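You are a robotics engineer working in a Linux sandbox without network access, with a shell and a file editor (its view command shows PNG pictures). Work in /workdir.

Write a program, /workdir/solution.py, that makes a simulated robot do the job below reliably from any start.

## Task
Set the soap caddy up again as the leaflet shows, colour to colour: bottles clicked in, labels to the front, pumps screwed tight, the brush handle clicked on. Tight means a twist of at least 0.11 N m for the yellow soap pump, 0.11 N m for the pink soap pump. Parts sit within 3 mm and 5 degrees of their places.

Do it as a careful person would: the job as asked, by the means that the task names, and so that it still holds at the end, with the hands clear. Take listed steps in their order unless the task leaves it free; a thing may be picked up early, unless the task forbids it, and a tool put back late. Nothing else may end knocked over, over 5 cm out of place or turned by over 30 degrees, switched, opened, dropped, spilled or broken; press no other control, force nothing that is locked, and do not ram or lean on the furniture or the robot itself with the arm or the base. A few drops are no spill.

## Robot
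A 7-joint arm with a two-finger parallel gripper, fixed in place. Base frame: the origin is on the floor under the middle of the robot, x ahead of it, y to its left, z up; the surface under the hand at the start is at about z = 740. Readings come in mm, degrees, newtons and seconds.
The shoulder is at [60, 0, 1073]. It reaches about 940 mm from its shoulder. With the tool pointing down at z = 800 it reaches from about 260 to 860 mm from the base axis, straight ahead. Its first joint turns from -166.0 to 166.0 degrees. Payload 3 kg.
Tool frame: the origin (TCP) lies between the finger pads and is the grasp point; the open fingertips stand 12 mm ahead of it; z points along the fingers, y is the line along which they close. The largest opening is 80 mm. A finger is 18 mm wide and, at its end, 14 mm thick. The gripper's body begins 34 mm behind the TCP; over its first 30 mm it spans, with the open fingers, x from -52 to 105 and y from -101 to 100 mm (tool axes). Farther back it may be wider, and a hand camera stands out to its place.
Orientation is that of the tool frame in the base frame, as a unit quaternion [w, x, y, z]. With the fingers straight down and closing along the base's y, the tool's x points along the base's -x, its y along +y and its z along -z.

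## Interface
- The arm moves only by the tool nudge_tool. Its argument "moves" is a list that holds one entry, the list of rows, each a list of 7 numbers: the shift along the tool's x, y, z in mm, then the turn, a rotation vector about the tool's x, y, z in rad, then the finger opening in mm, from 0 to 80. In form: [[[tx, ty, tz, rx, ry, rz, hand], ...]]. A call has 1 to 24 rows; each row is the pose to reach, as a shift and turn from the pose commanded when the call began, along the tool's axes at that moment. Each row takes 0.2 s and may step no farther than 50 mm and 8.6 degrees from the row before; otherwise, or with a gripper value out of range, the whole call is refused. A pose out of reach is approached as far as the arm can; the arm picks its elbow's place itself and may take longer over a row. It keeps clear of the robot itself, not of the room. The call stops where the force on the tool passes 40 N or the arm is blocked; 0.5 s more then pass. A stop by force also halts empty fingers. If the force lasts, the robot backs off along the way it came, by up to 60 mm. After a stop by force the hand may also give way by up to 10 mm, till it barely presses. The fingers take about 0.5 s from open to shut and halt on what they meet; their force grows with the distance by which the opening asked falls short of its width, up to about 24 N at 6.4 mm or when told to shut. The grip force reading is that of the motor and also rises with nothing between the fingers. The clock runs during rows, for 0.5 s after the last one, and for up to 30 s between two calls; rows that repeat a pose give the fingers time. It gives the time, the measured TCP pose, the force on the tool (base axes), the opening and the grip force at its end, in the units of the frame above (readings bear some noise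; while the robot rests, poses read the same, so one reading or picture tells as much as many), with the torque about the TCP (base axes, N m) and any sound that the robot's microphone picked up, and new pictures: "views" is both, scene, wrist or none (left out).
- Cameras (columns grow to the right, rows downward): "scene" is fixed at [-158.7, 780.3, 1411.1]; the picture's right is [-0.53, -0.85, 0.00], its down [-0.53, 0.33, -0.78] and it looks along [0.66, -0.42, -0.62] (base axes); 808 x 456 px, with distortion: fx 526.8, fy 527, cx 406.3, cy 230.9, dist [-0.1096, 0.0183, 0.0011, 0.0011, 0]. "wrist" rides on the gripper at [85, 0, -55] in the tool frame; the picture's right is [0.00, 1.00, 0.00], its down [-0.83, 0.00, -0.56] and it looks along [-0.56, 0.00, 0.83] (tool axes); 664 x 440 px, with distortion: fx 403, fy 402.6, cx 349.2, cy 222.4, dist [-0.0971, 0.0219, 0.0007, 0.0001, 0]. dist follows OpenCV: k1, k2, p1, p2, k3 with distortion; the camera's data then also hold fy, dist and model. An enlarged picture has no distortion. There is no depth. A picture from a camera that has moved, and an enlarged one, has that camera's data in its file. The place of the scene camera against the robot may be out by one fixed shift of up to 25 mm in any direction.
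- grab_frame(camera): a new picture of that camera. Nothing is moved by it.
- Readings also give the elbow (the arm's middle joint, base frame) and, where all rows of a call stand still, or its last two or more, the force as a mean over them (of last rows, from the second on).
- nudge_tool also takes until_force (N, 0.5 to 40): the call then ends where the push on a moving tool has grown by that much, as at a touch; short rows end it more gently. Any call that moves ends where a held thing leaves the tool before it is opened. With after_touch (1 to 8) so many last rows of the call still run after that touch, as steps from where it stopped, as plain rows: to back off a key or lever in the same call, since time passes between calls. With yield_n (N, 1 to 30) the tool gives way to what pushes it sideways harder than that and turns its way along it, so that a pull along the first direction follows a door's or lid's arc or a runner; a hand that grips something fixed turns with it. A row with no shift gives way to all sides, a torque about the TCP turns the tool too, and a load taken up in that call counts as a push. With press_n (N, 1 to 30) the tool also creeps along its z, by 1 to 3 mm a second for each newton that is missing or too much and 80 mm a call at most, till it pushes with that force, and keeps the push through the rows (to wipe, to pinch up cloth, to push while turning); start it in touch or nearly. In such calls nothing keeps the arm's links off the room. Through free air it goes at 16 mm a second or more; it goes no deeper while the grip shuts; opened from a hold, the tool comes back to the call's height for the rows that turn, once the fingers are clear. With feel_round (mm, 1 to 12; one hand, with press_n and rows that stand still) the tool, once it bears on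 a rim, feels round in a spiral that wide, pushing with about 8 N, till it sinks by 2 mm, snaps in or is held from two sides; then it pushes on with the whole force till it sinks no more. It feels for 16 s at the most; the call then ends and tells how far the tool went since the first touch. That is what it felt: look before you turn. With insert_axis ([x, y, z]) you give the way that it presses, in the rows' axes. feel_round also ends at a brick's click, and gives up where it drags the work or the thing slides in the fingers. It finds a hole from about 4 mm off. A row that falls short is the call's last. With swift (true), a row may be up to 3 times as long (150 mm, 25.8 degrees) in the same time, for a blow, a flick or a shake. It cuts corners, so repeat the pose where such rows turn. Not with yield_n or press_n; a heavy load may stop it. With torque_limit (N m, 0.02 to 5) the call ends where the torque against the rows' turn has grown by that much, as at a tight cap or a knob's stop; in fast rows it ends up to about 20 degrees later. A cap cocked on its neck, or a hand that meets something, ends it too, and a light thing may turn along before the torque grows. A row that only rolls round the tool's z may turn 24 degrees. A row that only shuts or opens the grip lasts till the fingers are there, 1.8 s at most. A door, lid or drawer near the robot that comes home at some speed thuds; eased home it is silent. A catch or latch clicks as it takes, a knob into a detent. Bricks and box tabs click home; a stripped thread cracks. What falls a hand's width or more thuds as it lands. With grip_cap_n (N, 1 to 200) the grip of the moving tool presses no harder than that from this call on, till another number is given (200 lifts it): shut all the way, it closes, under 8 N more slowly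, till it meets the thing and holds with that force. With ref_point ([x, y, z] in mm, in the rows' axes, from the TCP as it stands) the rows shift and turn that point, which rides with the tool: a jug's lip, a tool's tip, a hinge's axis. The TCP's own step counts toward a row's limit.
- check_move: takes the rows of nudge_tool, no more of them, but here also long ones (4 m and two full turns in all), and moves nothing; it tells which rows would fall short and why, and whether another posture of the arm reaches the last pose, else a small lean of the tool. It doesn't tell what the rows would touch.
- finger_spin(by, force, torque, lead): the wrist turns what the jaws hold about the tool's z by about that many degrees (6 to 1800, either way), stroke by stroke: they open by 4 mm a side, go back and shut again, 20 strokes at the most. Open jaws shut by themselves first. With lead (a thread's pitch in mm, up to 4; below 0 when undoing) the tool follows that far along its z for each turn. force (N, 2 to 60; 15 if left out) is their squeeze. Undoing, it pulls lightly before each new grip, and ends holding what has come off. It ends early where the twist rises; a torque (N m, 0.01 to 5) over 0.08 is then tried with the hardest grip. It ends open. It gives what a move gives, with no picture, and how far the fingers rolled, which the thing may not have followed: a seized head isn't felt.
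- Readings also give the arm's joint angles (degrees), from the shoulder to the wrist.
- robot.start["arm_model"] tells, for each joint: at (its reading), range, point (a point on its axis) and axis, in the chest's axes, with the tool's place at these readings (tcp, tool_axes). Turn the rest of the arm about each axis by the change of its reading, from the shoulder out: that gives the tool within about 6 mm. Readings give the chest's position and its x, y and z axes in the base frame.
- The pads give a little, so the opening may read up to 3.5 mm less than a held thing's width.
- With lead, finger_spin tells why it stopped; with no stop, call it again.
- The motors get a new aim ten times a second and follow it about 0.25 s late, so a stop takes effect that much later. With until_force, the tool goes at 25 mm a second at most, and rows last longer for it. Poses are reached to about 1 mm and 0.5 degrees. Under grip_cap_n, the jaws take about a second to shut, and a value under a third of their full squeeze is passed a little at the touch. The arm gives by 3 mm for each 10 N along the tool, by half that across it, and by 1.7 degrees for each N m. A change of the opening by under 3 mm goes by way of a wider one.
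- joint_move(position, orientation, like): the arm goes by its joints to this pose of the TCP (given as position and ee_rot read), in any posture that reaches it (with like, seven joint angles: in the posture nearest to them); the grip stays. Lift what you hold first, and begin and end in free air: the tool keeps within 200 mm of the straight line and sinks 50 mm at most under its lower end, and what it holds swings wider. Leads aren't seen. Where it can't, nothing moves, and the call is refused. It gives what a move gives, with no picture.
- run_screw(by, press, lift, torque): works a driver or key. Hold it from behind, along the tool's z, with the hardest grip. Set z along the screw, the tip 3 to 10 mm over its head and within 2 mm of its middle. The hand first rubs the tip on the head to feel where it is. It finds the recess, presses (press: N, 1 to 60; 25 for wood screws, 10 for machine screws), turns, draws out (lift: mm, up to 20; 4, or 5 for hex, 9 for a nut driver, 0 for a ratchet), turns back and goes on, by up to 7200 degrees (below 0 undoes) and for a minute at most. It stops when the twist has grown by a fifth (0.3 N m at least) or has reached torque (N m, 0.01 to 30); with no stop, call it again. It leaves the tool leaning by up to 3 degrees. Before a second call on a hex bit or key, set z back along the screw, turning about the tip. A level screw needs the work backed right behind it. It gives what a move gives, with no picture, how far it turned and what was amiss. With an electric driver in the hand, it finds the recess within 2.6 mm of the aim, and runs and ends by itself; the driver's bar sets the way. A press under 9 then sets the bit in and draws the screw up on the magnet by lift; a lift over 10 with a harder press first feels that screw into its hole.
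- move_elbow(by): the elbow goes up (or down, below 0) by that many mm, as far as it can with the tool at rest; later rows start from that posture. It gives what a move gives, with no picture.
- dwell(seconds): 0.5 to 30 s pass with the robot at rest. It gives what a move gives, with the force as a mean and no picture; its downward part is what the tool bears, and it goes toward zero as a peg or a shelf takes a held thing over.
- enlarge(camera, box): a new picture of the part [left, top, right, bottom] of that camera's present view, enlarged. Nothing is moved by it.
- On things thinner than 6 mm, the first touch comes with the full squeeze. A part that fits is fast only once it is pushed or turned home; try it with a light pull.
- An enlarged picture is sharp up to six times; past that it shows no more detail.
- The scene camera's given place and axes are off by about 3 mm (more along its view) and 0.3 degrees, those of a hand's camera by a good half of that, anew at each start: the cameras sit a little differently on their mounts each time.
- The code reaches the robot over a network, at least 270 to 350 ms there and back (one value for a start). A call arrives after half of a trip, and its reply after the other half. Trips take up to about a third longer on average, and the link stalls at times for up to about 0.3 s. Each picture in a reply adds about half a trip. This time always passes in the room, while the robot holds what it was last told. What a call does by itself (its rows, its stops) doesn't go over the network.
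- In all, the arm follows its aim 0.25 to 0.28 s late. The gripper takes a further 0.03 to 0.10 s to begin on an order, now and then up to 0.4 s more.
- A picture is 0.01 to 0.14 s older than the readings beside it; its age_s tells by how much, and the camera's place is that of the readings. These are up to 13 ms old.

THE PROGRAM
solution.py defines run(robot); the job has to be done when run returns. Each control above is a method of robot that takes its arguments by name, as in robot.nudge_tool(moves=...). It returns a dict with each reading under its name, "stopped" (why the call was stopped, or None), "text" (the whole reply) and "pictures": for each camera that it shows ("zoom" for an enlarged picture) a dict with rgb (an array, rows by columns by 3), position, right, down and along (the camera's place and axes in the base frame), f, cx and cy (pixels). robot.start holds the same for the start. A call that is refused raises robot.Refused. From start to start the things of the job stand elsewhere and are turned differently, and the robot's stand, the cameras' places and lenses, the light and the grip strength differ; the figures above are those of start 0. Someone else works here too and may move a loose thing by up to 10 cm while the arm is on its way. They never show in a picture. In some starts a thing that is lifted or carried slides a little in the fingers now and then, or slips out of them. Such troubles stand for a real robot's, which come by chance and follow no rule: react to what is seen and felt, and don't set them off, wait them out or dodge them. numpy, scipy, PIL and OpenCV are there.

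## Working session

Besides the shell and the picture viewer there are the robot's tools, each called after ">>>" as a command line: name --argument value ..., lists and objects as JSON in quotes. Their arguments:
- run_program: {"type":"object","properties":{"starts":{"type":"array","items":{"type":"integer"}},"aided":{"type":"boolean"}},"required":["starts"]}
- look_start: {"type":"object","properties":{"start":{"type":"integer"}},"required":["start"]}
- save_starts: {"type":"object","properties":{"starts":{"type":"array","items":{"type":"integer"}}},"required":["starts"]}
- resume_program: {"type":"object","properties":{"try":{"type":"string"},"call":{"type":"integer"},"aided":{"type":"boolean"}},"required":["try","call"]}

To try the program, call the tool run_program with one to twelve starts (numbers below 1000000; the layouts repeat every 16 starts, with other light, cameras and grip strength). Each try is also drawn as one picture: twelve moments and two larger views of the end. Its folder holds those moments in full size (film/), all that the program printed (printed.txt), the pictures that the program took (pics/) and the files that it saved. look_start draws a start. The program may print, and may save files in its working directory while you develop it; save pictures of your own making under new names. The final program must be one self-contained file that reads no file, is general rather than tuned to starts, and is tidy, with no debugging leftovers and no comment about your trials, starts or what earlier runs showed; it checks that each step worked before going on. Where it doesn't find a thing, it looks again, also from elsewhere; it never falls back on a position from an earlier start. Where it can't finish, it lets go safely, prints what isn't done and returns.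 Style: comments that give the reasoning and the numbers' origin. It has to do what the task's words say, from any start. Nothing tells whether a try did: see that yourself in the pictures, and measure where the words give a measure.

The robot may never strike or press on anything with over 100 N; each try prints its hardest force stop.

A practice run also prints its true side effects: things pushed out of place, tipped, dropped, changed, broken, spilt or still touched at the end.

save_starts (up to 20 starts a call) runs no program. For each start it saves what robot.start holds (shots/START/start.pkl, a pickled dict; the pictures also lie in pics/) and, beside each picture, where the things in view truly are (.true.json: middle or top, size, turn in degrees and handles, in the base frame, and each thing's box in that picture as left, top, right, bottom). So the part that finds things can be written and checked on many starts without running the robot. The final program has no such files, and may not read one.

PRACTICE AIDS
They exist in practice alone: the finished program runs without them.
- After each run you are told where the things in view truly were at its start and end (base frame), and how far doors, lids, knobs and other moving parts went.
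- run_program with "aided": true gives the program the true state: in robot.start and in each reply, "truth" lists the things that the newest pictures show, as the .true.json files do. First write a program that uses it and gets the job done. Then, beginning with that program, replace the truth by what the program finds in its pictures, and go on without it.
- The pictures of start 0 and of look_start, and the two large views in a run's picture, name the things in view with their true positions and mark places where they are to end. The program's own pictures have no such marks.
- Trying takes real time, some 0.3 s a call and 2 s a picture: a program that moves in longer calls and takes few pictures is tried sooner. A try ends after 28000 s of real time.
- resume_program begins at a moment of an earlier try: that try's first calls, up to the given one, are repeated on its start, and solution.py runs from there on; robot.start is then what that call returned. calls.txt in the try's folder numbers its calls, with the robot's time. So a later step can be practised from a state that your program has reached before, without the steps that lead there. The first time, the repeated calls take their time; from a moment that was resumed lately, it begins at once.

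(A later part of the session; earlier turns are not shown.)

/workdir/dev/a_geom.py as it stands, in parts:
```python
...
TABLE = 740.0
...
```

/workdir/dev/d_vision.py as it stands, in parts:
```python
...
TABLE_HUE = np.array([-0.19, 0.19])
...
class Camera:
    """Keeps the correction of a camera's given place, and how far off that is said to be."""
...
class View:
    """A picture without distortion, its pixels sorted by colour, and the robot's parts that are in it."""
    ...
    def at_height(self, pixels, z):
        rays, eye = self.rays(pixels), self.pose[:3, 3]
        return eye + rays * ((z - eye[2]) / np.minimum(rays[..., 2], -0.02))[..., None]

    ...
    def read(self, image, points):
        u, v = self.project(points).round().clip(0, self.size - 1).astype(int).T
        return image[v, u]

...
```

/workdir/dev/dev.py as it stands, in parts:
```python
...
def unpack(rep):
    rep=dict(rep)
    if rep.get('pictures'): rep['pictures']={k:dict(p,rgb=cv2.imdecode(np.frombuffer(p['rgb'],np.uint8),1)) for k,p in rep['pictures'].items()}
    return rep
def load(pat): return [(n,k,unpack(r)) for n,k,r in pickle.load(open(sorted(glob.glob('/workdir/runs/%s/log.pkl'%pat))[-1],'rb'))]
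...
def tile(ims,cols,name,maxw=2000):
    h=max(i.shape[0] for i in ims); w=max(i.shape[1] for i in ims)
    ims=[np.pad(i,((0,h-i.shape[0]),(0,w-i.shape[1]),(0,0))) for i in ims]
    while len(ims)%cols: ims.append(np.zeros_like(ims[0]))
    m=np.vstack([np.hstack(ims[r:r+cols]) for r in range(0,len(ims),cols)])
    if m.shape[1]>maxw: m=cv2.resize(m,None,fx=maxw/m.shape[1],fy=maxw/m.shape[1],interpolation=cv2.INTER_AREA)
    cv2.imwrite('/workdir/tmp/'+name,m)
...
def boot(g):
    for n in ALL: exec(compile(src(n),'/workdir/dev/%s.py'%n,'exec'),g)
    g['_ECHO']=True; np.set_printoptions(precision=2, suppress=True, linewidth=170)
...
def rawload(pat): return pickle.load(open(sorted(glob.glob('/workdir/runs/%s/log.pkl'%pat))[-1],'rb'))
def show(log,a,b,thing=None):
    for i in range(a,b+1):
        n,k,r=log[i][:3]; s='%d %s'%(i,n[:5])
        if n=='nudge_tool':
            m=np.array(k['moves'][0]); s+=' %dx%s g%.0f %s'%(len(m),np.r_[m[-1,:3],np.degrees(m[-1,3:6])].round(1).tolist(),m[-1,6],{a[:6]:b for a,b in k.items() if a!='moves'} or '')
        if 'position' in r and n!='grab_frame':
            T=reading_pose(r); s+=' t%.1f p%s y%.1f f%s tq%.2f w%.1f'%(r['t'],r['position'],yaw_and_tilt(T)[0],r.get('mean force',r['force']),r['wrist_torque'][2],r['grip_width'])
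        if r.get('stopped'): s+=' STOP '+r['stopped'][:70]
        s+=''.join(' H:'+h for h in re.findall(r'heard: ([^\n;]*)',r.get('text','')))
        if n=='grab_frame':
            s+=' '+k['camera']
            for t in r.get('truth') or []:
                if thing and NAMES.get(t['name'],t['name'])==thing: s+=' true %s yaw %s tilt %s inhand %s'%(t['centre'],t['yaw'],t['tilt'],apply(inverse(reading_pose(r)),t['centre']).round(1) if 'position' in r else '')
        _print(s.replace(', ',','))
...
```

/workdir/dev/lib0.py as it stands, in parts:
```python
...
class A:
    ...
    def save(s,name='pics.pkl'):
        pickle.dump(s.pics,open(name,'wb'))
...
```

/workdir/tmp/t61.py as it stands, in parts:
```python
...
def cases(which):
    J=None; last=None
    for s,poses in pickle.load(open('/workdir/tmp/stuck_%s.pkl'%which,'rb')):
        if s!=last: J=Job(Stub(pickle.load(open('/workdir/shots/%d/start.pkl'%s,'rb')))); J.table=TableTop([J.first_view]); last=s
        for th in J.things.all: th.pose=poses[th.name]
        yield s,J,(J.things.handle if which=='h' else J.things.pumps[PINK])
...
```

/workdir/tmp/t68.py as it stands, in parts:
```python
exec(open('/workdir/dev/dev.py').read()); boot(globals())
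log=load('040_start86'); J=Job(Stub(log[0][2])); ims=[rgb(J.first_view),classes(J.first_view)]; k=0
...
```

View /workdir/tmp/a.png

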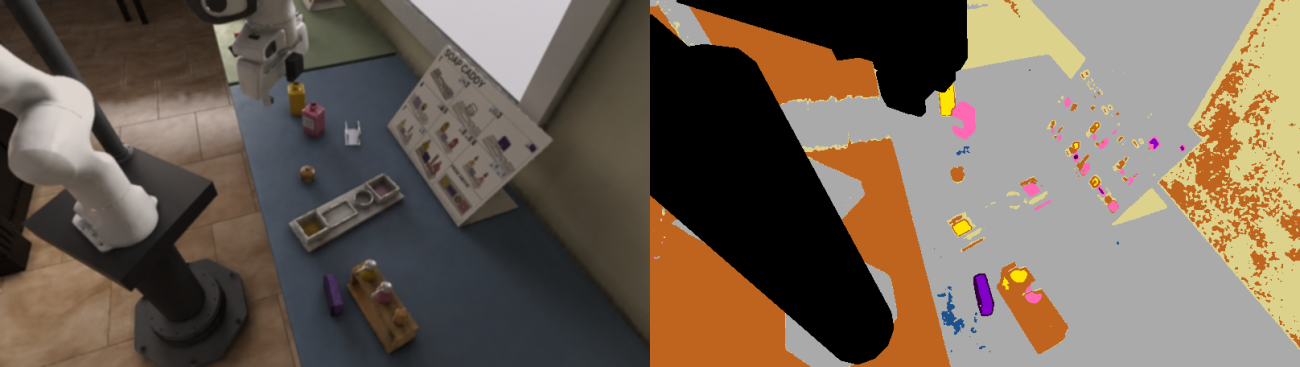

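>>> save_starts --starts '[1000,1001,1002,1003,1004,1005,1006,1007,1008,1009,1010,1011,1012,1013,1014,1015,1016,1017,1018,1019]'

```text
shots/1000: start.pkl, pics/000_scene.true.json, pics/000_wrist.true.json
shots/1001: start.pkl, pics/000_scene.true.json, pics/000_wrist.true.json
shots/1002: start.pkl, pics/000_scene.true.json, pics/000_wrist.true.json
shots/1003: start.pkl, pics/000_scene.true.json, pics/000_wrist.true.json
shots/1004: start.pkl, pics/000_scene.true.json, pics/000_wrist.true.json
shots/1005: start.pkl, pics/000_scene.true.json, pics/000_wrist.true.json
shots/1006: start.pkl, pics/000_scene.true.json, pics/000_wrist.true.json
shots/1007: start.pkl, pics/000_scene.true.json, pics/000_wrist.true.json
shots/1008: start.pkl, pics/000_scene.true.json, pics/000_wrist.true.json
shots/1009: start.pkl, pics/000_scene.true.json, pics/000_wrist.true.json
shots/1010: start.pkl, pics/000_scene.true.json, pics/000_wrist.true.json
shots/1011: start.pkl, pics/000_scene.true.json, pics/000_wrist.true.json
shots/1012: start.pkl, pics/000_scene.true.json, pics/000_wrist.true.json
shots/1013: start.pkl, pics/000_scene.true.json, pics/000_wrist.true.json
shots/1014: start.pkl, pics/000_scene.true.json, pics/000_wrist.true.json
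shots/1015: start.pkl, pics/000_scene.true.json, pics/000_wrist.true.json
shots/1016: start.pkl, pics/000_scene.true.json, pics/000_wrist.true.json
shots/1017: start.pkl, pics/000_scene.true.json, pics/000_wrist.true.json
shots/1018: start.pkl, pics/000_scene.true.json, pics/000_wrist.true.json
shots/1019: start.pkl, pics/000_scene.true.json, pics/000_wrist.true.json
```

>>> save_starts --starts '[1020,1021,1022,1023,1024,1025,1026,1027,1028,1029,1030,1031,1032,1033,1034,1035,1036,1037,1038,1039]'

```text
shots/1020: start.pkl, pics/000_scene.true.json, pics/000_wrist.true.json
shots/1021: start.pkl, pics/000_scene.true.json, pics/000_wrist.true.json
shots/1022: start.pkl, pics/000_scene.true.json, pics/000_wrist.true.json
shots/1023: start.pkl, pics/000_scene.true.json, pics/000_wrist.true.json
shots/1024: start.pkl, pics/000_scene.true.json, pics/000_wrist.true.json
shots/1025: start.pkl, pics/000_scene.true.json, pics/000_wrist.true.json
shots/1026: start.pkl, pics/000_scene.true.json, pics/000_wrist.true.json
shots/1027: start.pkl, pics/000_scene.true.json, pics/000_wrist.true.json
shots/1028: start.pkl, pics/000_scene.true.json, pics/000_wrist.true.json
shots/1029: start.pkl, pics/000_scene.true.json, pics/000_wrist.true.json
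shots/1030: start.pkl, pics/000_scene.true.json, pics/000_wrist.true.json
shots/1031: start.pkl, pics/000_scene.true.json, pics/000_wrist.true.json
shots/1032: start.pkl, pics/000_scene.true.json, pics/000_wrist.true.json
shots/1033: start.pkl, pics/000_scene.true.json, pics/000_wrist.true.json
shots/1034: start.pkl, pics/000_scene.true.json, pics/000_wrist.true.json
shots/1035: start.pkl, pics/000_scene.true.json, pics/000_wrist.true.json
shots/1036: start.pkl, pics/000_scene.true.json, pics/000_wrist.true.json
shots/1037: start.pkl, pics/000_scene.true.json, pics/000_wrist.true.json
shots/1038: start.pkl, pics/000_scene.true.json, pics/000_wrist.true.json
shots/1039: start.pkl, pics/000_scene.true.json, pics/000_wrist.true.json
```

>>> save_starts --starts '[1040,1041,1042,1043,1044,1045,1046,1047,1048,1049,1050,1051,1052,1053,1054,1055,1056,1057,1058,1059]'

```text
shots/1040: start.pkl, pics/000_scene.true.json, pics/000_wrist.true.json
shots/1041: start.pkl, pics/000_scene.true.json, pics/000_wrist.true.json
shots/1042: start.pkl, pics/000_scene.true.json, pics/000_wrist.true.json
shots/1043: start.pkl, pics/000_scene.true.json, pics/000_wrist.true.json
shots/1044: start.pkl, pics/000_scene.true.json, pics/000_wrist.true.json
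shots/1045: start.pkl, pics/000_scene.true.json, pics/000_wrist.true.json
shots/1046: start.pkl, pics/000_scene.true.json, pics/000_wrist.true.json
shots/1047: start.pkl, pics/000_scene.true.json, pics/000_wrist.true.json
shots/1048: start.pkl, pics/000_scene.true.json, pics/000_wrist.true.json
shots/1049: start.pkl, pics/000_scene.true.json, pics/000_wrist.true.json
shots/1050: start.pkl, pics/000_scene.true.json, pics/000_wrist.true.json
shots/1051: start.pkl, pics/000_scene.true.json, pics/000_wrist.true.json
shots/1052: start.pkl, pics/000_scene.true.json, pics/000_wrist.true.json
shots/1053: start.pkl, pics/000_scene.true.json, pics/000_wrist.true.json
shots/1054: start.pkl, pics/000_scene.true.json, pics/000_wrist.true.json
shots/1055: start.pkl, pics/000_scene.true.json, pics/000_wrist.true.json
shots/1056: start.pkl, pics/000_scene.true.json, pics/000_wrist.true.json
shots/1057: start.pkl, pics/000_scene.true.json, pics/000_wrist.true.json
shots/1058: start.pkl, pics/000_scene.true.json, pics/000_wrist.true.json
shots/1059: start.pkl, pics/000_scene.true.json, pics/000_wrist.true.json
```

>>> save_starts --starts '[1060,1061,1062,1063,1064,1065,1066,1067,1068,1069,1070,1071,1072,1073,1074,1075,1076,1077,1078,86]'

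```text
shots/1060: start.pkl, pics/000_scene.true.json, pics/000_wrist.true.json
shots/1061: start.pkl, pics/000_scene.true.json, pics/000_wrist.true.json
shots/1062: start.pkl, pics/000_scene.true.json, pics/000_wrist.true.json
shots/1063: start.pkl, pics/000_scene.true.json, pics/000_wrist.true.json
shots/1064: start.pkl, pics/000_scene.true.json, pics/000_wrist.true.json
shots/1065: start.pkl, pics/000_scene.true.json, pics/000_wrist.true.json
shots/1066: start.pkl, pics/000_scene.true.json, pics/000_wrist.true.json
shots/1067: start.pkl, pics/000_scene.true.json, pics/000_wrist.true.json
shots/1068: start.pkl, pics/000_scene.true.json, pics/000_wrist.true.json
shots/1069: start.pkl, pics/000_scene.true.json, pics/000_wrist.true.json
shots/1070: start.pkl, pics/000_scene.true.json, pics/000_wrist.true.json
shots/1071: start.pkl, pics/000_scene.true.json, pics/000_wrist.true.json
shots/1072: start.pkl, pics/000_scene.true.json, pics/000_wrist.true.json
shots/1073: start.pkl, pics/000_scene.true.json, pics/000_wrist.true.json
shots/1074: start.pkl, pics/000_scene.true.json, pics/000_wrist.true.json
shots/1075: start.pkl, pics/000_scene.true.json, pics/000_wrist.true.json
shots/1076: start.pkl, pics/000_scene.true.json, pics/000_wrist.true.json
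shots/1077: start.pkl, pics/000_scene.true.json, pics/000_wrist.true.json
shots/1078: start.pkl, pics/000_scene.true.json, pics/000_wrist.true.json
shots/86: start.pkl, pics/000_scene.true.json, pics/000_wrist.true.json
```

```bash
cd /workdir; export OMP_NUM_THREADS=1 OPENBLAS_NUM_THREADS=1
cat > tmp/t69.py <<'EOF'
exec(open('/workdir/dev/dev.py').read()); boot(globals())
def starts():
    for d in sorted(glob.glob('/workdir/shots/*'),key=lambda d:int(d.split('/')[-1])): yield int(d.split('/')[-1]),pickle.load(open(d+'/start.pkl','rb'))
    seen=set()
    for d in sorted(glob.glob('/workdir/runs/0[2-9][0-9]_*/log.pkl')):
        s=int(d.split('start')[1].split('/')[0])
        if s>15 and s not in seen and s!=86:
            seen.add(s)
            try: yield s,unpack(pickle.load(open(d,'rb'))[0][2])
            except Exception as e: pass
if sys.argv[0].endswith('t69.py'):
  rows=[]
  for s,st in starts():
    if 'position' not in st or not st.get('pictures'): continue
    row=[s]
    for c in ('scene','wrist'):
        v=View(st['pictures'][c],Camera(1,1),[]); rgb_=np.exp(v.light)-20; hue=np.log((rgb_[...,::2]+4)/(rgb_[...,1:2]+4))
        g=np.dstack(np.meshgrid(*(np.arange(n) for n in v.size))); P=v.at_height(g,TABLE); near=np.linalg.norm(P[...,:2]-st['position'][:2],axis=2)<220
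        h=hue[near]; H,ex,ey=np.histogram2d(*h.T,bins=100,range=[[-1,1]]*2); H=cv2.GaussianBlur(H,(0,0),1.2); i,j=np.unravel_index(H.argmax(),H.shape); m=np.array([ex[i],ey[j]])+.01
        k=np.linalg.norm(h-m,axis=1)<.08; row+=[*np.median(h[k],0),k.mean(),np.median(rgb_[near][k][:,1])]
    rows.append(row)
  R=np.array(rows); np.save('/workdir/tmp/casts.npy',R); _print(len(R)); _print(np.percentile(R[:,1:],[0,2,10,50,90,98,100],axis=0).round(2))
  im=np.full((500,500,3),255,np.uint8); U=lambda a,b:(int(250+(a+.19)*900),int(250-(b-.19)*900))
  cv2.circle(im,(250,250),99,(0,0,0))
  for r in R:
    cv2.circle(im,U(*r[1:3]),3,(0,0,255),-1); cv2.circle(im,U(*r[5:7]),3,(255,0,0),-1)
    for a,b in (r[1:3],r[5:7]):
        if np.hypot(a+.19,b-.19)>.1: cv2.putText(im,str(int(r[0])),U(a+.005,b),0,.35,(0,0,0))
  cv2.imwrite('/workdir/tmp/a.png',im)
EOF
python tmp/t69.py
```

```text
135
[[ -0.28  -0.27   0.3   55.37  -0.27  -0.27   0.33  66.31]
 [ -0.27  -0.23   0.33  59.42  -0.26  -0.22   0.4   70.41]
 [ -0.23  -0.18   0.38  67.73  -0.23  -0.14   0.49  78.64]
 [ -0.17   0.18   0.53  88.65  -0.18   0.19   0.61  94.85]
 [  0.14   0.23   0.67 122.7    0.11   0.24   0.77 124.65]
 [  0.2    0.27   0.78 152.97   0.19   0.27   0.85 142.24]
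 [  0.22   0.29   0.92 203.27   0.3    0.28   0.91 157.01]]
```

View /workdir/tmp/a.png

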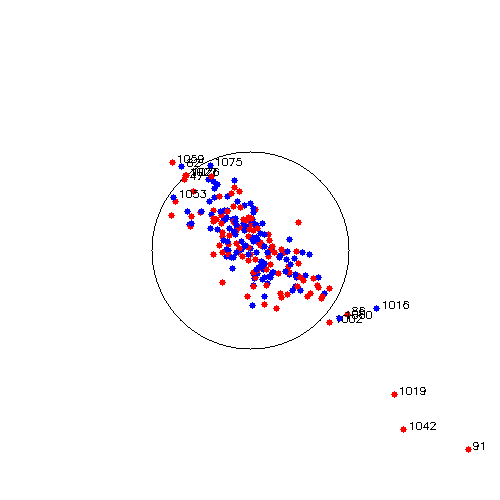

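```bash
cd /workdir; export OMP_NUM_THREADS=1 OPENBLAS_NUM_THREADS=1
cat > tmp/t70.py <<'EOF'
exec(open('/workdir/tmp/t69.py').read())
def hue_of(p):
    x=cv2.GaussianBlur(p['rgb'].astype(np.float32),(0,0),1.5)[::3,::3]; return np.log((x[...,::2]+4)/(x[...,1:2]+4)).reshape(-1,2)
def hist(p):
    h=hue_of(p)-TABLE_HUE; t=(h[:,0]-h[:,1])/2; s=(h[:,0]+h[:,1])/2
    return np.histogram(t[np.abs(s)<0.06],bins=100,range=(-.2,.3))[0]/len(t)
def strip(H): return (255-np.clip(np.sqrt(np.array(H))*900,0,255)).astype(np.uint8)
cols=[]
for run in ('038_start64','040_start82','040_start91','039_start73'):
    log=rawload(run); H={'scene':[],'wrist':[]}
    for n,k,r in log:
        for c,p in (unpack(r).get('pictures') or {}).items(): H[c].append(hist(p))
    cols.append(np.vstack([strip(H['scene']),np.zeros((1,100),np.uint8),strip(H['wrist'])])[:150])
A=[];B=[]
for s,st in starts():
    if 'position' in st and st.get('pictures'): A.append(hist(st['pictures']['scene'])); B.append(hist(st['pictures']['wrist']))
cols+=[strip(A),strip(B)]
tile([cv2.cvtColor(cv2.resize(np.pad(c,((0,0),(0,1))),None,fx=3,fy=4,interpolation=cv2.INTER_NEAREST),cv2.COLOR_GRAY2BGR) for c in cols],6,'a.png')
EOF
python tmp/t70.py
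```

```text
(no output)
```

View /workdir/tmp/a.png

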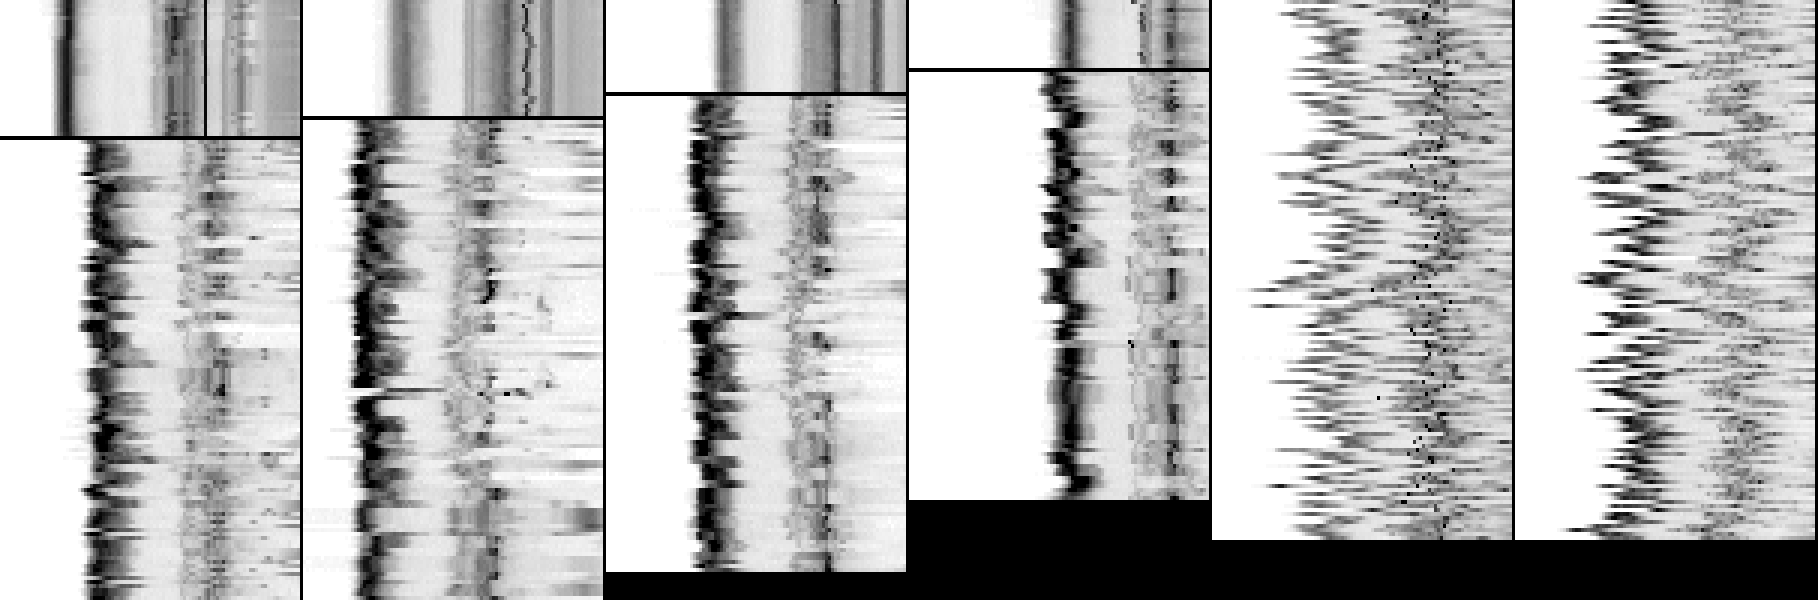

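```bash
cd /workdir; wc -l dev/*.py; sed -n 1,260p dev/d_vision.py
```

```text
   224 dev/a_geom.py
    88 dev/b_things.py
   262 dev/c_arm.py
   391 dev/d_vision.py
    93 dev/dev.py
    81 dev/devfit.py
    12 dev/devjob.py
    27 dev/e1.py
    11 dev/e10.py
    24 dev/e11.py
     8 dev/e12.py
    28 dev/e13.py
    13 dev/e14.py
    25 dev/e15.py
    14 dev/e16.py
    22 dev/e2.py
    33 dev/e3.py
    27 dev/e4.py
    26 dev/e5.py
    27 dev/e6.py
    10 dev/e7.py
     8 dev/e8.py
    20 dev/e9.py
   167 dev/e_thing.py
     9 dev/ed.py
     7 dev/f1.py
    13 dev/f2.py
     8 dev/f3.py
    19 dev/f4.py
    16 dev/f5.py
   177 dev/f_plan.py
   325 dev/g_job.py
   593 dev/h_work.py
    33 dev/inject.py
    63 dev/lib0.py
    17 dev/lib1.py
    11 dev/note.py
    18 dev/ortho.py
    31 dev/rec.py
    23 dev/replay.py
    15 dev/s1.py
    30 dev/shapes_dev.py
    12 dev/x1.py
    15 dev/x2.py
    14 dev/x3.py
  3090 total


# ---------------------------------------------------------------------------
# Seeing: colours say roughly where a thing is, its edges say exactly
# ---------------------------------------------------------------------------

# Hues as (log red/green, log blue/green), counted from the blue table's, which takes out a camera's cast.
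TABLE_HUE = np.array([-0.19, 0.19])
HUES = [(BLUE, 0, 0), (BLUE, -0.05, 0.06), (GREY, 0.13, -0.13), (GREY, 0.2, -0.2), (BRISTLE, 0.22, -0.4),
        (WOOD, 0.37, -0.44), (WOOD, 0.44, -0.62), (YELLOW, 0.29, -0.68), (YELLOW, 0.37, -1.0),
        (PINK, 0.44, -0.08), (PINK, 0.66, 0), (PURPLE, 0.42, 0.42), (DARK, 0.24, 0.19)]

# What a pixel's colour (column) says for a surface of some colour (row) being there. Kindred colours,
# and the colours that steel mirrors, count neither way.
AGREEMENT = np.full((UNKNOWN + 1, UNKNOWN + 1), -0.6, np.float32)
AGREEMENT[:, BLUE], AGREEMENT[:, UNKNOWN] = -1, 0
for _a, _b in ((WOOD, BRISTLE), (WOOD, YELLOW), (BRISTLE, YELLOW), (BRISTLE, GREY), (PURPLE, DARK)):
    AGREEMENT[_a, _b] = AGREEMENT[_b, _a] = 0
AGREEMENT[range(BLUE), range(BLUE)] = 1

_k = np.arange(110) + 0.5                      # directions spread evenly over the sphere (golden angle)
DIRECTIONS = np.c_[np.sqrt(1 - (1 - _k / 55) ** 2)[:, None] * np.c_[np.cos(2.39996 * _k), np.sin(2.39996 * _k)],
                   1 - _k / 55]
CUBE_TURNS = twisted(np.c_[np.zeros((24, 3)), Rotation.create_group('O').as_rotvec()])

# How far a pose may be off, as shifts (mm) and turns (rad) along and about three axes.
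STANDING = np.array([1, 1, 0, 0, 0, 1])
RESTING = np.array([1, 1, 0.2, 0.1, 0.1, 1])
TUMBLED = np.ones(6)


class Camera:
    """Keeps the correction of a camera's given place, and how far off that is said to be."""

    def __init__(self, mm, degrees):
        self.correction, self.doubt = np.eye(4), np.repeat([mm, np.radians(degrees)], 3)


class View:
    """A picture without distortion, its pixels sorted by colour, and the robot's parts that are in it."""

    def __init__(self, picture, camera, robot_parts):
        self.camera, self.robot_parts = camera, robot_parts
        self.given = shift(*picture['position'])
        self.given[:3, :3] = Rotation.from_matrix(np.c_[picture['right'], picture['down'], picture['along']]).as_matrix()
        self.f = picture['f']
        self.K = np.array([[self.f, 0, picture['cx']], [0, picture.get('fy', self.f), picture['cy']], [0, 0, 1]])
        rgb = cv2.undistort(picture['rgb'].astype(np.float32), self.K, np.array(picture.get('dist', [0.0] * 5)))
        rgb = cv2.GaussianBlur(rgb, (0, 0), 0.7)
        self.size = np.array(rgb.shape[1::-1])
        self.light = np.log(rgb + 20)          # so that an edge counts alike in light and shade
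        hue = np.log((rgb[..., ::2] + 4) / (rgb[..., 1:2] + 4))
        table = np.linalg.norm(hue - TABLE_HUE, axis=2) < 0.11
        hue -= np.median(hue[table], axis=0) if table.mean() > 0.03 else TABLE_HUE
        nearest = np.argmin([(hue[..., 0] - r) ** 2 + (hue[..., 1] - b) ** 2 for _, r, b in HUES], axis=0)
        self.colours = np.array([colour for colour, _, _ in HUES], np.uint8)[nearest]
        for solid, pose in robot_parts:
            self.colours[self.cover(solid, pose, 2)] = UNKNOWN

    @property
    def pose(self):
        return self.given @ self.camera.correction

    def project(self, points):
        """Pixel places; points behind the camera land far outside the picture."""
        p = apply(inverse(self.pose), points) @ self.K.T
        return p[..., :2] / np.maximum(p[..., 2:], 1e-3)

    def rays(self, pixels):
        return (pixels - self.K[:2, 2]) / np.diag(self.K)[:2] @ self.pose[:3, :2].T + self.pose[:3, 2]

    def at_height(self, pixels, z):
        rays, eye = self.rays(pixels), self.pose[:3, 3]
        return eye + rays * ((z - eye[2]) / np.minimum(rays[..., 2], -0.02))[..., None]

    def cover(self, solid, pose, grow):
        """The pixels that a solid covers, and so many more all round."""
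        mask = np.zeros(self.size[::-1], np.uint8)
        for hull in solid.hulls:
            corners = apply(pose, hull.points[hull.vertices])
            corners = corners[apply(inverse(self.pose), corners)[:, 2] > 10]
            if len(corners) > 2:
                cv2.fillConvexPoly(mask, cv2.convexHull(self.project(corners).round().astype(np.int32)), 1)
        return cv2.dilate(mask, np.ones((2 * grow + 1,) * 2, np.uint8)) > 0

    def shows(self, points, others):
        """Which points are in the picture and not behind the robot or one of the other things."""
        pixels = self.project(points)
        shown = ((pixels > 3) & (pixels < self.size - 4)).all(1)
        for solid, pose in self.robot_parts + [(other.shape, other.pose) for other in others]:
            back = inverse(pose)
            shown[shown] = ~solid.hides(apply(back, points[shown]), apply(back, self.pose[:3, 3]), grow=0.4)
        return shown

    def read(self, image, points):
        u, v = self.project(points).round().clip(0, self.size - 1).astype(int).T
        return image[v, u]

    def colours_at(self, points, others):
        return np.where(self.shows(points, others), self.read(self.colours, points), UNKNOWN)

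    def broad_grey(self, points, mm):
        """Which points lie on a patch of grey that is over so many mm wide, at their distance."""
        size = int(mm * self.f / np.linalg.norm(points[0] - self.pose[:3, 3])) + 2
        disc = cv2.getStructuringElement(cv2.MORPH_ELLIPSE, (size, size))
        return self.read(cv2.morphologyEx((self.colours == GREY).astype(np.uint8), cv2.MORPH_OPEN, disc), points) > 0

    def unexplained(self, others, table):
        """The colours, with UNKNOWN wherever the other things account for them or the room begins."""
        colours = self.colours.copy()
        for other in others:
            alike = np.isin(colours, other.shape.colours) | (other.printed & (colours != BLUE))
            colours[alike & self.cover(other.shape, other.pose, 2)] = UNKNOWN
        if table is not None:
            grid = np.dstack(np.meshgrid(*(np.arange(2, n, 4) for n in self.size)))
            outside = (~table.holds(self.at_height(grid, TABLE))).astype(np.uint8)
            colours[cv2.resize(outside, tuple(self.size), interpolation=cv2.INTER_NEAREST) > 0] = UNKNOWN
        colours[[0, -1]] = colours[:, [0, -1]] = UNKNOWN
        return colours


class TableTop:
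    """The part of the table that some views show, on a grid of 5 mm."""
    CELL, HALF = 5, 300

    def __init__(self, views):
        x = (np.arange(2 * self.HALF) - self.HALF) * self.CELL
        self.points = np.dstack([*np.meshgrid(x, x, indexing='ij'), np.full((len(x),) * 2, TABLE)])
        blue = np.zeros(self.points.shape[:2], np.uint8)
        for view in views:
            u, v = view.project(self.points).clip(-9, 9999).astype(np.float32).transpose(2, 0, 1)
            blue |= cv2.remap((view.colours == BLUE).astype(np.uint8), u, v, cv2.INTER_NEAREST)
        blue = cv2.morphologyEx(blue, cv2.MORPH_OPEN, np.ones((5, 5), np.uint8))
        outlines = cv2.findContours(blue, cv2.RETR_EXTERNAL, cv2.CHAIN_APPROX_SIMPLE)[0]
        if not outlines:
            raise Trouble('the table is not in view')
        self.seen = blue > 0
        self.inside = cv2.fillConvexPoly(np.zeros_like(blue), cv2.convexHull(max(outlines, key=cv2.contourArea)), 1)
        self.to_edge = cv2.distanceTransform(self.inside, cv2.DIST_L2, 3) * self.CELL

    def holds(self, points, margin=0):
        i = (points[..., :2] / self.CELL + self.HALF + 0.5).clip(0, 2 * self.HALF - 1).astype(int)
        return self.to_edge[i[..., 0], i[..., 1]] > margin


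class Marks:
    """Points on a shape, and a halo of points 5 mm round it, each weighted by how much it shows from each
    direction. A pose scores near 1 where the points have the shape's colours and the halo has not."""

    def __init__(self, shape, count=260):
        pick = np.linspace(0, len(shape.skin) - 1, count).astype(int)
        skin, normals, colours = shape.skin[pick], shape.skin_normal[pick], shape.skin_colour[pick]
        halo, weights = skin + (5 + shape.radius / 25) * normals, []
        for d in DIRECTIONS:
            eye = shape.middle + 20 * shape.radius * d
            facing = np.maximum(normals @ d, 0) * ~shape.hides(skin + 0.5 * normals, eye)
            beside = ~shape.hides(halo + 3 * shape.radius * unit(halo - eye), eye, grow=2)
            weights.append(np.r_[facing, beside * 0.6 * facing.sum() / max(1, beside.sum())])
        self.weights = (np.array(weights) / np.array(weights)[:, :count].sum(1).mean()).astype(np.float32)
        self.points = np.c_[np.vstack([skin, halo]), np.ones(2 * count)].T.astype(np.float32)
        self.says = np.vstack([AGREEMENT[colours], -np.maximum(AGREEMENT[colours], 0)]).ravel()
        self.rows = np.arange(2 * count) * AGREEMENT.shape[1]

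    def score(self, poses, view, colours):
        seen = inverse(view.pose) @ poses
        p = (view.K @ seen[:, :3]).astype(np.float32) @ self.points
        depth = np.maximum(p[:, 2], 1e-3)
        u, v = ((p[:, i] / depth + 0.5).clip(0, view.size[i] - 1).astype(np.int32) for i in (0, 1))
        to_eye = -np.einsum('nji,nj->ni', seen[:, :3, :3], seen[:, :3, 3])
        weights = self.weights[(to_eye @ DIRECTIONS.T).argmax(1)]
        return (weights * self.says[self.rows + colours[v, u]]).sum(1)


class Evidence:
    """What some views say of one thing, given where the others are."""

    def __init__(self, thing, views, others, table):
        self.thing, self.views, self.table = thing, views, table
        self.colours = [view.unexplained(others, table) for view in views]
        self.random = np.random.default_rng(len(others))

    def score(self, poses):
        return sum(self.thing.marks.score(poses, *pair) for pair in zip(self.views, self.colours))

    def guesses(self, count, height=None):
        """Poses that each put a point of the thing's main colour on a pixel of that colour: upright with
        the origin at a given height, or else turned any way, on the table or on something low."""
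        shape, random, found = self.thing.shape, self.random, [np.zeros((0, 4, 4))]
        main = shape.skin[shape.skin_colour == self.thing.colour]
        for view, colours in zip(self.views, self.colours):
            pixels = np.argwhere(colours == self.thing.colour)[:, ::-1]
            if len(pixels) < 8:
                continue
            n = count // len(self.views)
            poses = twisted(np.c_[np.zeros((n, 5)), random.uniform(0, 2 * np.pi, n)])
            if height is None:
                poses[::2] = poses[::2] @ CUBE_TURNS[random.integers(24, size=len(poses[::2]))]
                poses[1::2, :3, :3] = Rotation.random(n // 2, random_state=random).as_matrix()
                poses[:, 2, 3] = TABLE - self.lowest(poses) + random.choice([0, 0, 15, 40], n)
            else:
                poses[:, 2, 3] = height
            points = np.einsum('nij,nj->ni', poses[:, :3, :3], random.choice(main, n)) + poses[:, :3, 3]
            poses[:, :3, 3] += view.at_height(random.choice(pixels, n), points[:, 2]) - points
            found.append(poses)
        poses = np.vstack(found)
        if self.thing.printed:                 # it stands to be read: with its front to the robot
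            poses = poses[(poses[:, :2, 1] * poses[:, :2, 3]).sum(1) > 0]
        return poses if self.table is None else poses[self.table.holds(poses[:, :3, 3])]

    def lowest(self, poses):
        return (poses[:, 2, :3] @ self.thing.shape.corners[::3].T).min(1) + poses[:, 2, 3]

    def climb(self, poses, freedom, mm=12.0, keep=40, axes=np.eye(3)):
        """Improves the best poses by ever smaller random steps along and about the free axes."""
        shape, scores = self.thing.shape, self.score(poses)
        best = np.argsort(-scores)[:keep]
        poses, scores = poses[best], scores[best]
        for step in np.geomspace(mm, 0.6, 14):
            twists = self.random.normal(size=(len(poses), 14, 6)) * freedom * self.random.integers(2, size=(14, 6))
            twists *= np.repeat([step, step / self.thing.lever], 3)
            steps = twisted((twists.reshape(-1, 3) @ axes.T).reshape(twists.shape))
            middles = (poses[:, :3, :3] @ shape.middle + poses[:, :3, 3])[:, None, :, None]
            steps[..., :3, 3:] += middles - steps[..., :3, :3] @ middles
            tried = (steps @ poses[:, None]).reshape(-1, 4, 4)
            if freedom[2]:
                tried[:, 2, 3] += np.maximum(0, TABLE - self.lowest(tried))
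            tried = np.concatenate([poses[:, None], tried.reshape(len(poses), -1, 4, 4)], axis=1)
            got = self.score(tried.reshape(-1, 4, 4)).reshape(len(poses), -1)
            poses, scores = tried[np.arange(len(poses)), got.argmax(1)], got.max(1)
            best = np.argsort(-scores)[:max(6, int(0.85 * len(poses)))]
            poses, scores = poses[best], scores[best]
        return poses[0], scores[0]


class WireEvidence(Evidence):
    """A rack that has fallen on the caddy is grey on grey, and only shows by the run of its wires."""
    WIRES = rack_wires()

    def __init__(self, rack, views, others, caddy):
        super().__init__(rack, views, others, None)
        self.caddy, self.streaks = caddy, []
        # Each pixel gets a complex number, of size up to 1 on an edge and with twice the angle of the edge's
        # normal. Blurred by 1.3 mm, the two edges of a wire run together.
        for view in views:
            grey = view.light.mean(2)
            slope = (cv2.Sobel(grey, cv2.CV_32F, 1, 0) + 1j * cv2.Sobel(grey, cv2.CV_32F, 0, 1)) / 8
            streaks = np.exp(2j * np.angle(slope)) * ((np.abs(slope) - 0.01) / 0.04).clip(0, 1)
            blur = 1.3 * view.f / np.linalg.norm(caddy.middle - view.pose[:3, 3])
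            self.streaks.append(cv2.GaussianBlur(np.dstack([streaks.real, streaks.imag]), (0, 0), blur) @ [1, 1j])

    def score(self, poses):
        """Each wire is probed at ten points; a true pose gains about 1.5 in each view."""
        scores = super().score(poses)
        for view, streaks in zip(self.views, self.streaks):
            a, b = view.project(np.einsum('nij,wej->enwi', poses[:, :3, :3], self.WIRES) + poses[:, None, :3, 3])
            pixels = a + np.linspace(0.05, 0.95, 10)[:, None, None, None] * (b - a)
            u, v = np.moveaxis((pixels + 0.5).clip(0, view.size - 1).astype(int), -1, 0)
            run = (b - a) @ [1, -1j] + 1e-6
            scores = scores - 3 * (streaks[v, u].mean(0) * run ** 2 / np.abs(run)).real.sum(1) / np.abs(run).sum(1)
        return scores
```

```bash
cd /workdir; cat dev/dev.py; cat tmp/t69.py; cat tmp/t68.py; cat dev/build.sh
```

```text
import glob,pickle,time,json,sys,os
def src(*names): return ''.join(open('/workdir/dev/%s.py'%n).read() for n in names)
def unpack(rep):
    rep=dict(rep)
    if rep.get('pictures'): rep['pictures']={k:dict(p,rgb=cv2.imdecode(np.frombuffer(p['rgb'],np.uint8),1)) for k,p in rep['pictures'].items()}
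    return rep
def load(pat): return [(n,k,unpack(r)) for n,k,r in pickle.load(open(sorted(glob.glob('/workdir/runs/%s/log.pkl'%pat))[-1],'rb'))]
PAL=[(170,170,170),(30,100,190),(140,210,220),(0,230,255),(180,105,255),(200,0,130),(60,0,50),(140,80,30),(0,0,0)]
def rgb(v): return (np.exp(v.light)-20).clip(0,255).astype('uint8')[...,::-1].copy()
def draw(v,things,scale=1,reach=0.8):
    im=cv2.resize(rgb(v),None,fx=scale,fy=scale)
    for t in things:
        e=Edges(t,v,[o for o in things if o is not t],reach)
        for (a,b),s,o,px in zip((v.project(e.points)+.5)*scale-.5,e.strength,e.off,e.pixel):
            cv2.circle(im,(int(round(a*8)),int(round(b*8))),6,(0,255,0) if s>0.1 and abs(o)<max(.8,px) else (0,0,255),-1,cv2.LINE_AA,3)
    return im
def tile(ims,cols,name,maxw=2000):
    h=max(i.shape[0] for i in ims); w=max(i.shape[1] for i in ims)
    ims=[np.pad(i,((0,h-i.shape[0]),(0,w-i.shape[1]),(0,0))) for i in ims]
    while len(ims)%cols: ims.append(np.zeros_like(ims[0]))
    m=np.vstack([np.hstack(ims[r:r+cols]) for r in range(0,len(ims),cols)])
    if m.shape[1]>maxw: m=cv2.resize(m,None,fx=maxw/m.shape[1],fy=maxw/m.shape[1],interpolation=cv2.INTER_AREA)
    cv2.imwrite('/workdir/tmp/'+name,m)
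NAMES={'soap caddy':'caddy','sponge rack':'rack','scouring sponge':'sponge','dish soap bottle':'yellow bottle','hand soap bottle':'pink bottle','yellow soap pump':'yellow pump','pink soap pump':'pink pump'}
def truths(log):
    out={}
    for n,k,r in log:
        for t in r.get('truth') or []: out[NAMES.get(t['name'],t['name'])]=t
    return out
def err(t,tr):
    if t.pose is None: return 'NONE'
    if t.name not in tr: return '(no truth) %s %.0f'%(t.middle.round(),heading(t.pose[:3,0]))
    q=tr[t.name]; m=t.middle
    if 'pump' in t.name: m=apply(t.pose,[0,-10,-11])
    dy=wrap((heading(t.pose[:3,0])-q['yaw'])*len(t.same))/len(t.same) if len(t.same)<9 else 0
    return 'd %s yaw %.1f tilt %.0f/%d'%((m-q['centre']).round(1),dy,angle(t.pose[:3,2],Z),q['tilt'])
ALL=('a_geom','b_things','c_arm','d_vision','e_thing','f_plan','g_job','h_work','note')
def boot(g):
    for n in ALL: exec(compile(src(n),'/workdir/dev/%s.py'%n,'exec'),g)
    g['_ECHO']=True; np.set_printoptions(precision=2, suppress=True, linewidth=170)
class Stub:
    class Refused(Exception): pass
    def __init__(s,start): s.start=start
def rawload(pat): return pickle.load(open(sorted(glob.glob('/workdir/runs/%s/log.pkl'%pat))[-1],'rb'))
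def show(log,a,b,thing=None):
    for i in range(a,b+1):
        n,k,r=log[i][:3]; s='%d %s'%(i,n[:5])
        if n=='nudge_tool':
            m=np.array(k['moves'][0]); s+=' %dx%s g%.0f %s'%(len(m),np.r_[m[-1,:3],np.degrees(m[-1,3:6])].round(1).tolist(),m[-1,6],{a[:6]:b for a,b in k.items() if a!='moves'} or '')
        if 'position' in r and n!='grab_frame':
            T=reading_pose(r); s+=' t%.1f p%s y%.1f f%s tq%.2f w%.1f'%(r['t'],r['position'],yaw_and_tilt(T)[0],r.get('mean force',r['force']),r['wrist_torque'][2],r['grip_width'])
        if r.get('stopped'): s+=' STOP '+r['stopped'][:70]
        s+=''.join(' H:'+h for h in re.findall(r'heard: ([^\n;]*)',r.get('text','')))
        if n=='grab_frame':
            s+=' '+k['camera']
            for t in r.get('truth') or []:
                if thing and NAMES.get(t['name'],t['name'])==thing: s+=' true %s yaw %s tilt %s inhand %s'%(t['centre'],t['yaw'],t['tilt'],apply(inverse(reading_pose(r)),t['centre']).round(1) if 'position' in r else '')
        _print(s.replace(', ',','))
def tt(log,a,b,*names):
    for i in range(a,min(b+1,len(log))):
        r=log[i][2]; q=[(NAMES.get(t['name'],t['name']),t['centre'],t['yaw'],t['tilt']) for t in r.get('truth') or [] if NAMES.get(t['name'],t['name']) in names]
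        if q: _print(i,log[i][1].get('camera',''),str(q).replace('.0','').replace(', ',','))
_CACHE={}
def at(run,i,after=0):
    """The job as it was just before call i+after, with the arm as at call i; and the view if call i is a picture."""
    if run not in _CACHE:
        _CACHE.clear(); log=rawload(run); J=Job(Stub(unpack(log[0][2]))); vs=[]
        for n,k,r in log[:26]:
            if 'position' in r: J.arm.note(r)
            if n=='grab_frame' and len(vs)<5: vs.append(J.view(unpack(r)['pictures']['wrist'],'wrist'))
        J.table=TableTop(vs); _CACHE[run]=log,pickle.load(open('/workdir/runs/%s/states.pkl'%run,'rb')),J
    log,states,J=_CACHE[run]; s=states[i+after]; by={t.name:t for t in J.things.all}
    for n,(p,w,f) in s['things'].items(): by[n].pose,by[n].way_known,by[n].fast,by[n].views=p,w,f,[]
    for k,c in s['cams'].items(): J.cameras[k].correction=c
    J.held=by.get(s['held']); J.in_hand=s['in_hand']; J.grasp=s['grasp'] and Grasp(*s['grasp']); J.sought=by.get(s['sought']); J.by=by; J.log=log
    J.arm.note(next(r for n,k,r in log[i::-1] if 'position' in r)); J.arm.aim=J.arm.pose
    if J.held: J.held.pose=J.arm.pose@J.in_hand
    J.tr=truths(log[max(0,i-60):i+1])
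    n,k,r=log[i]
    return J,(J.view(unpack(r)['pictures'][k['camera']],k['camera']) if n=='grab_frame' else None)
def zoom(v,point,things=(),mm=70,px=330):
    c=v.project(point); h=mm*v.f/np.linalg.norm(v.pose[:3,3]-point); s=px/2/h; M=np.array([[s,0,px/2-c[0]*s],[0,s,px/2-c[1]*s]])
    im=cv2.warpAffine(rgb(v),M,(px,px),flags=cv2.INTER_CUBIC)
    for t in things:
        e=Edges(t,v,[o for o in things if o is not t],0.8)
        for p,st,o,pix in zip(v.project(e.points),e.strength,e.off,e.pixel): cv2.circle(im,tuple((M@np.r_[p,1]).round().astype(int).tolist()),1,(0,255,0) if st>0.1 and abs(o)<max(.8,pix) else (0,0,255),-1)
    return im
def classes(v): return np.array(PAL,np.uint8)[v.colours]
_at=at
def at(run,i,after=0):
    J,v=_at(run,i,after)
    if int(run[:3])<=33 and J.things.leaflet.pose is not None: J.things.leaflet.pose=J.things.leaflet.pose@shift(y=95)
    return J,v
exec(open('/workdir/dev/dev.py').read()); boot(globals())
def starts():
    for d in sorted(glob.glob('/workdir/shots/*'),key=lambda d:int(d.split('/')[-1])): yield int(d.split('/')[-1]),pickle.load(open(d+'/start.pkl','rb'))
    seen=set()
    for d in sorted(glob.glob('/workdir/runs/0[2-9][0-9]_*/log.pkl')):
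        s=int(d.split('start')[1].split('/')[0])
        if s>15 and s not in seen and s!=86:
            seen.add(s)
            try: yield s,unpack(pickle.load(open(d,'rb'))[0][2])
            except Exception as e: pass
if sys.argv[0].endswith('t69.py'):
  rows=[]
  for s,st in starts():
    if 'position' not in st or not st.get('pictures'): continue
    row=[s]
    for c in ('scene','wrist'):
        v=View(st['pictures'][c],Camera(1,1),[]); rgb_=np.exp(v.light)-20; hue=np.log((rgb_[...,::2]+4)/(rgb_[...,1:2]+4))
        g=np.dstack(np.meshgrid(*(np.arange(n) for n in v.size))); P=v.at_height(g,TABLE); near=np.linalg.norm(P[...,:2]-st['position'][:2],axis=2)<220
        h=hue[near]; H,ex,ey=np.histogram2d(*h.T,bins=100,range=[[-1,1]]*2); H=cv2.GaussianBlur(H,(0,0),1.2); i,j=np.unravel_index(H.argmax(),H.shape); m=np.array([ex[i],ey[j]])+.01
        k=np.linalg.norm(h-m,axis=1)<.08; row+=[*np.median(h[k],0),k.mean(),np.median(rgb_[near][k][:,1])]
    rows.append(row)
  R=np.array(rows); np.save('/workdir/tmp/casts.npy',R); _print(len(R)); _print(np.percentile(R[:,1:],[0,2,10,50,90,98,100],axis=0).round(2))
  im=np.full((500,500,3),255,np.uint8); U=lambda a,b:(int(250+(a+.19)*900),int(250-(b-.19)*900))
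  cv2.circle(im,(250,250),99,(0,0,0))
  for r in R:
    cv2.circle(im,U(*r[1:3]),3,(0,0,255),-1); cv2.circle(im,U(*r[5:7]),3,(255,0,0),-1)
    for a,b in (r[1:3],r[5:7]):
        if np.hypot(a+.19,b-.19)>.1: cv2.putText(im,str(int(r[0])),U(a+.005,b),0,.35,(0,0,0))
  cv2.imwrite('/workdir/tmp/a.png',im)
exec(open('/workdir/dev/dev.py').read()); boot(globals())
log=load('040_start86'); J=Job(Stub(log[0][2])); ims=[rgb(J.first_view),classes(J.first_view)]; k=0
for n,a,r in log[1:]:
    if 'position' in r: J.arm.note(r)
    if n=='grab_frame' and k<2: v=J.view(r['pictures']['wrist'],'wrist'); ims+=[rgb(v),classes(v)]; k+=1
_print([n for n,a,r in log]); tile(ims,2,'a.png',1300)
cd /workdir/dev; cat a_geom.py b_things.py c_arm.py d_vision.py e_thing.py f_plan.py g_job.py h_work.py note.py rec.py > ../solution.py; python -m pyflakes ../solution.py 2>/dev/null; python -c "compile(open('../solution.py').read(),'s','exec')"
```

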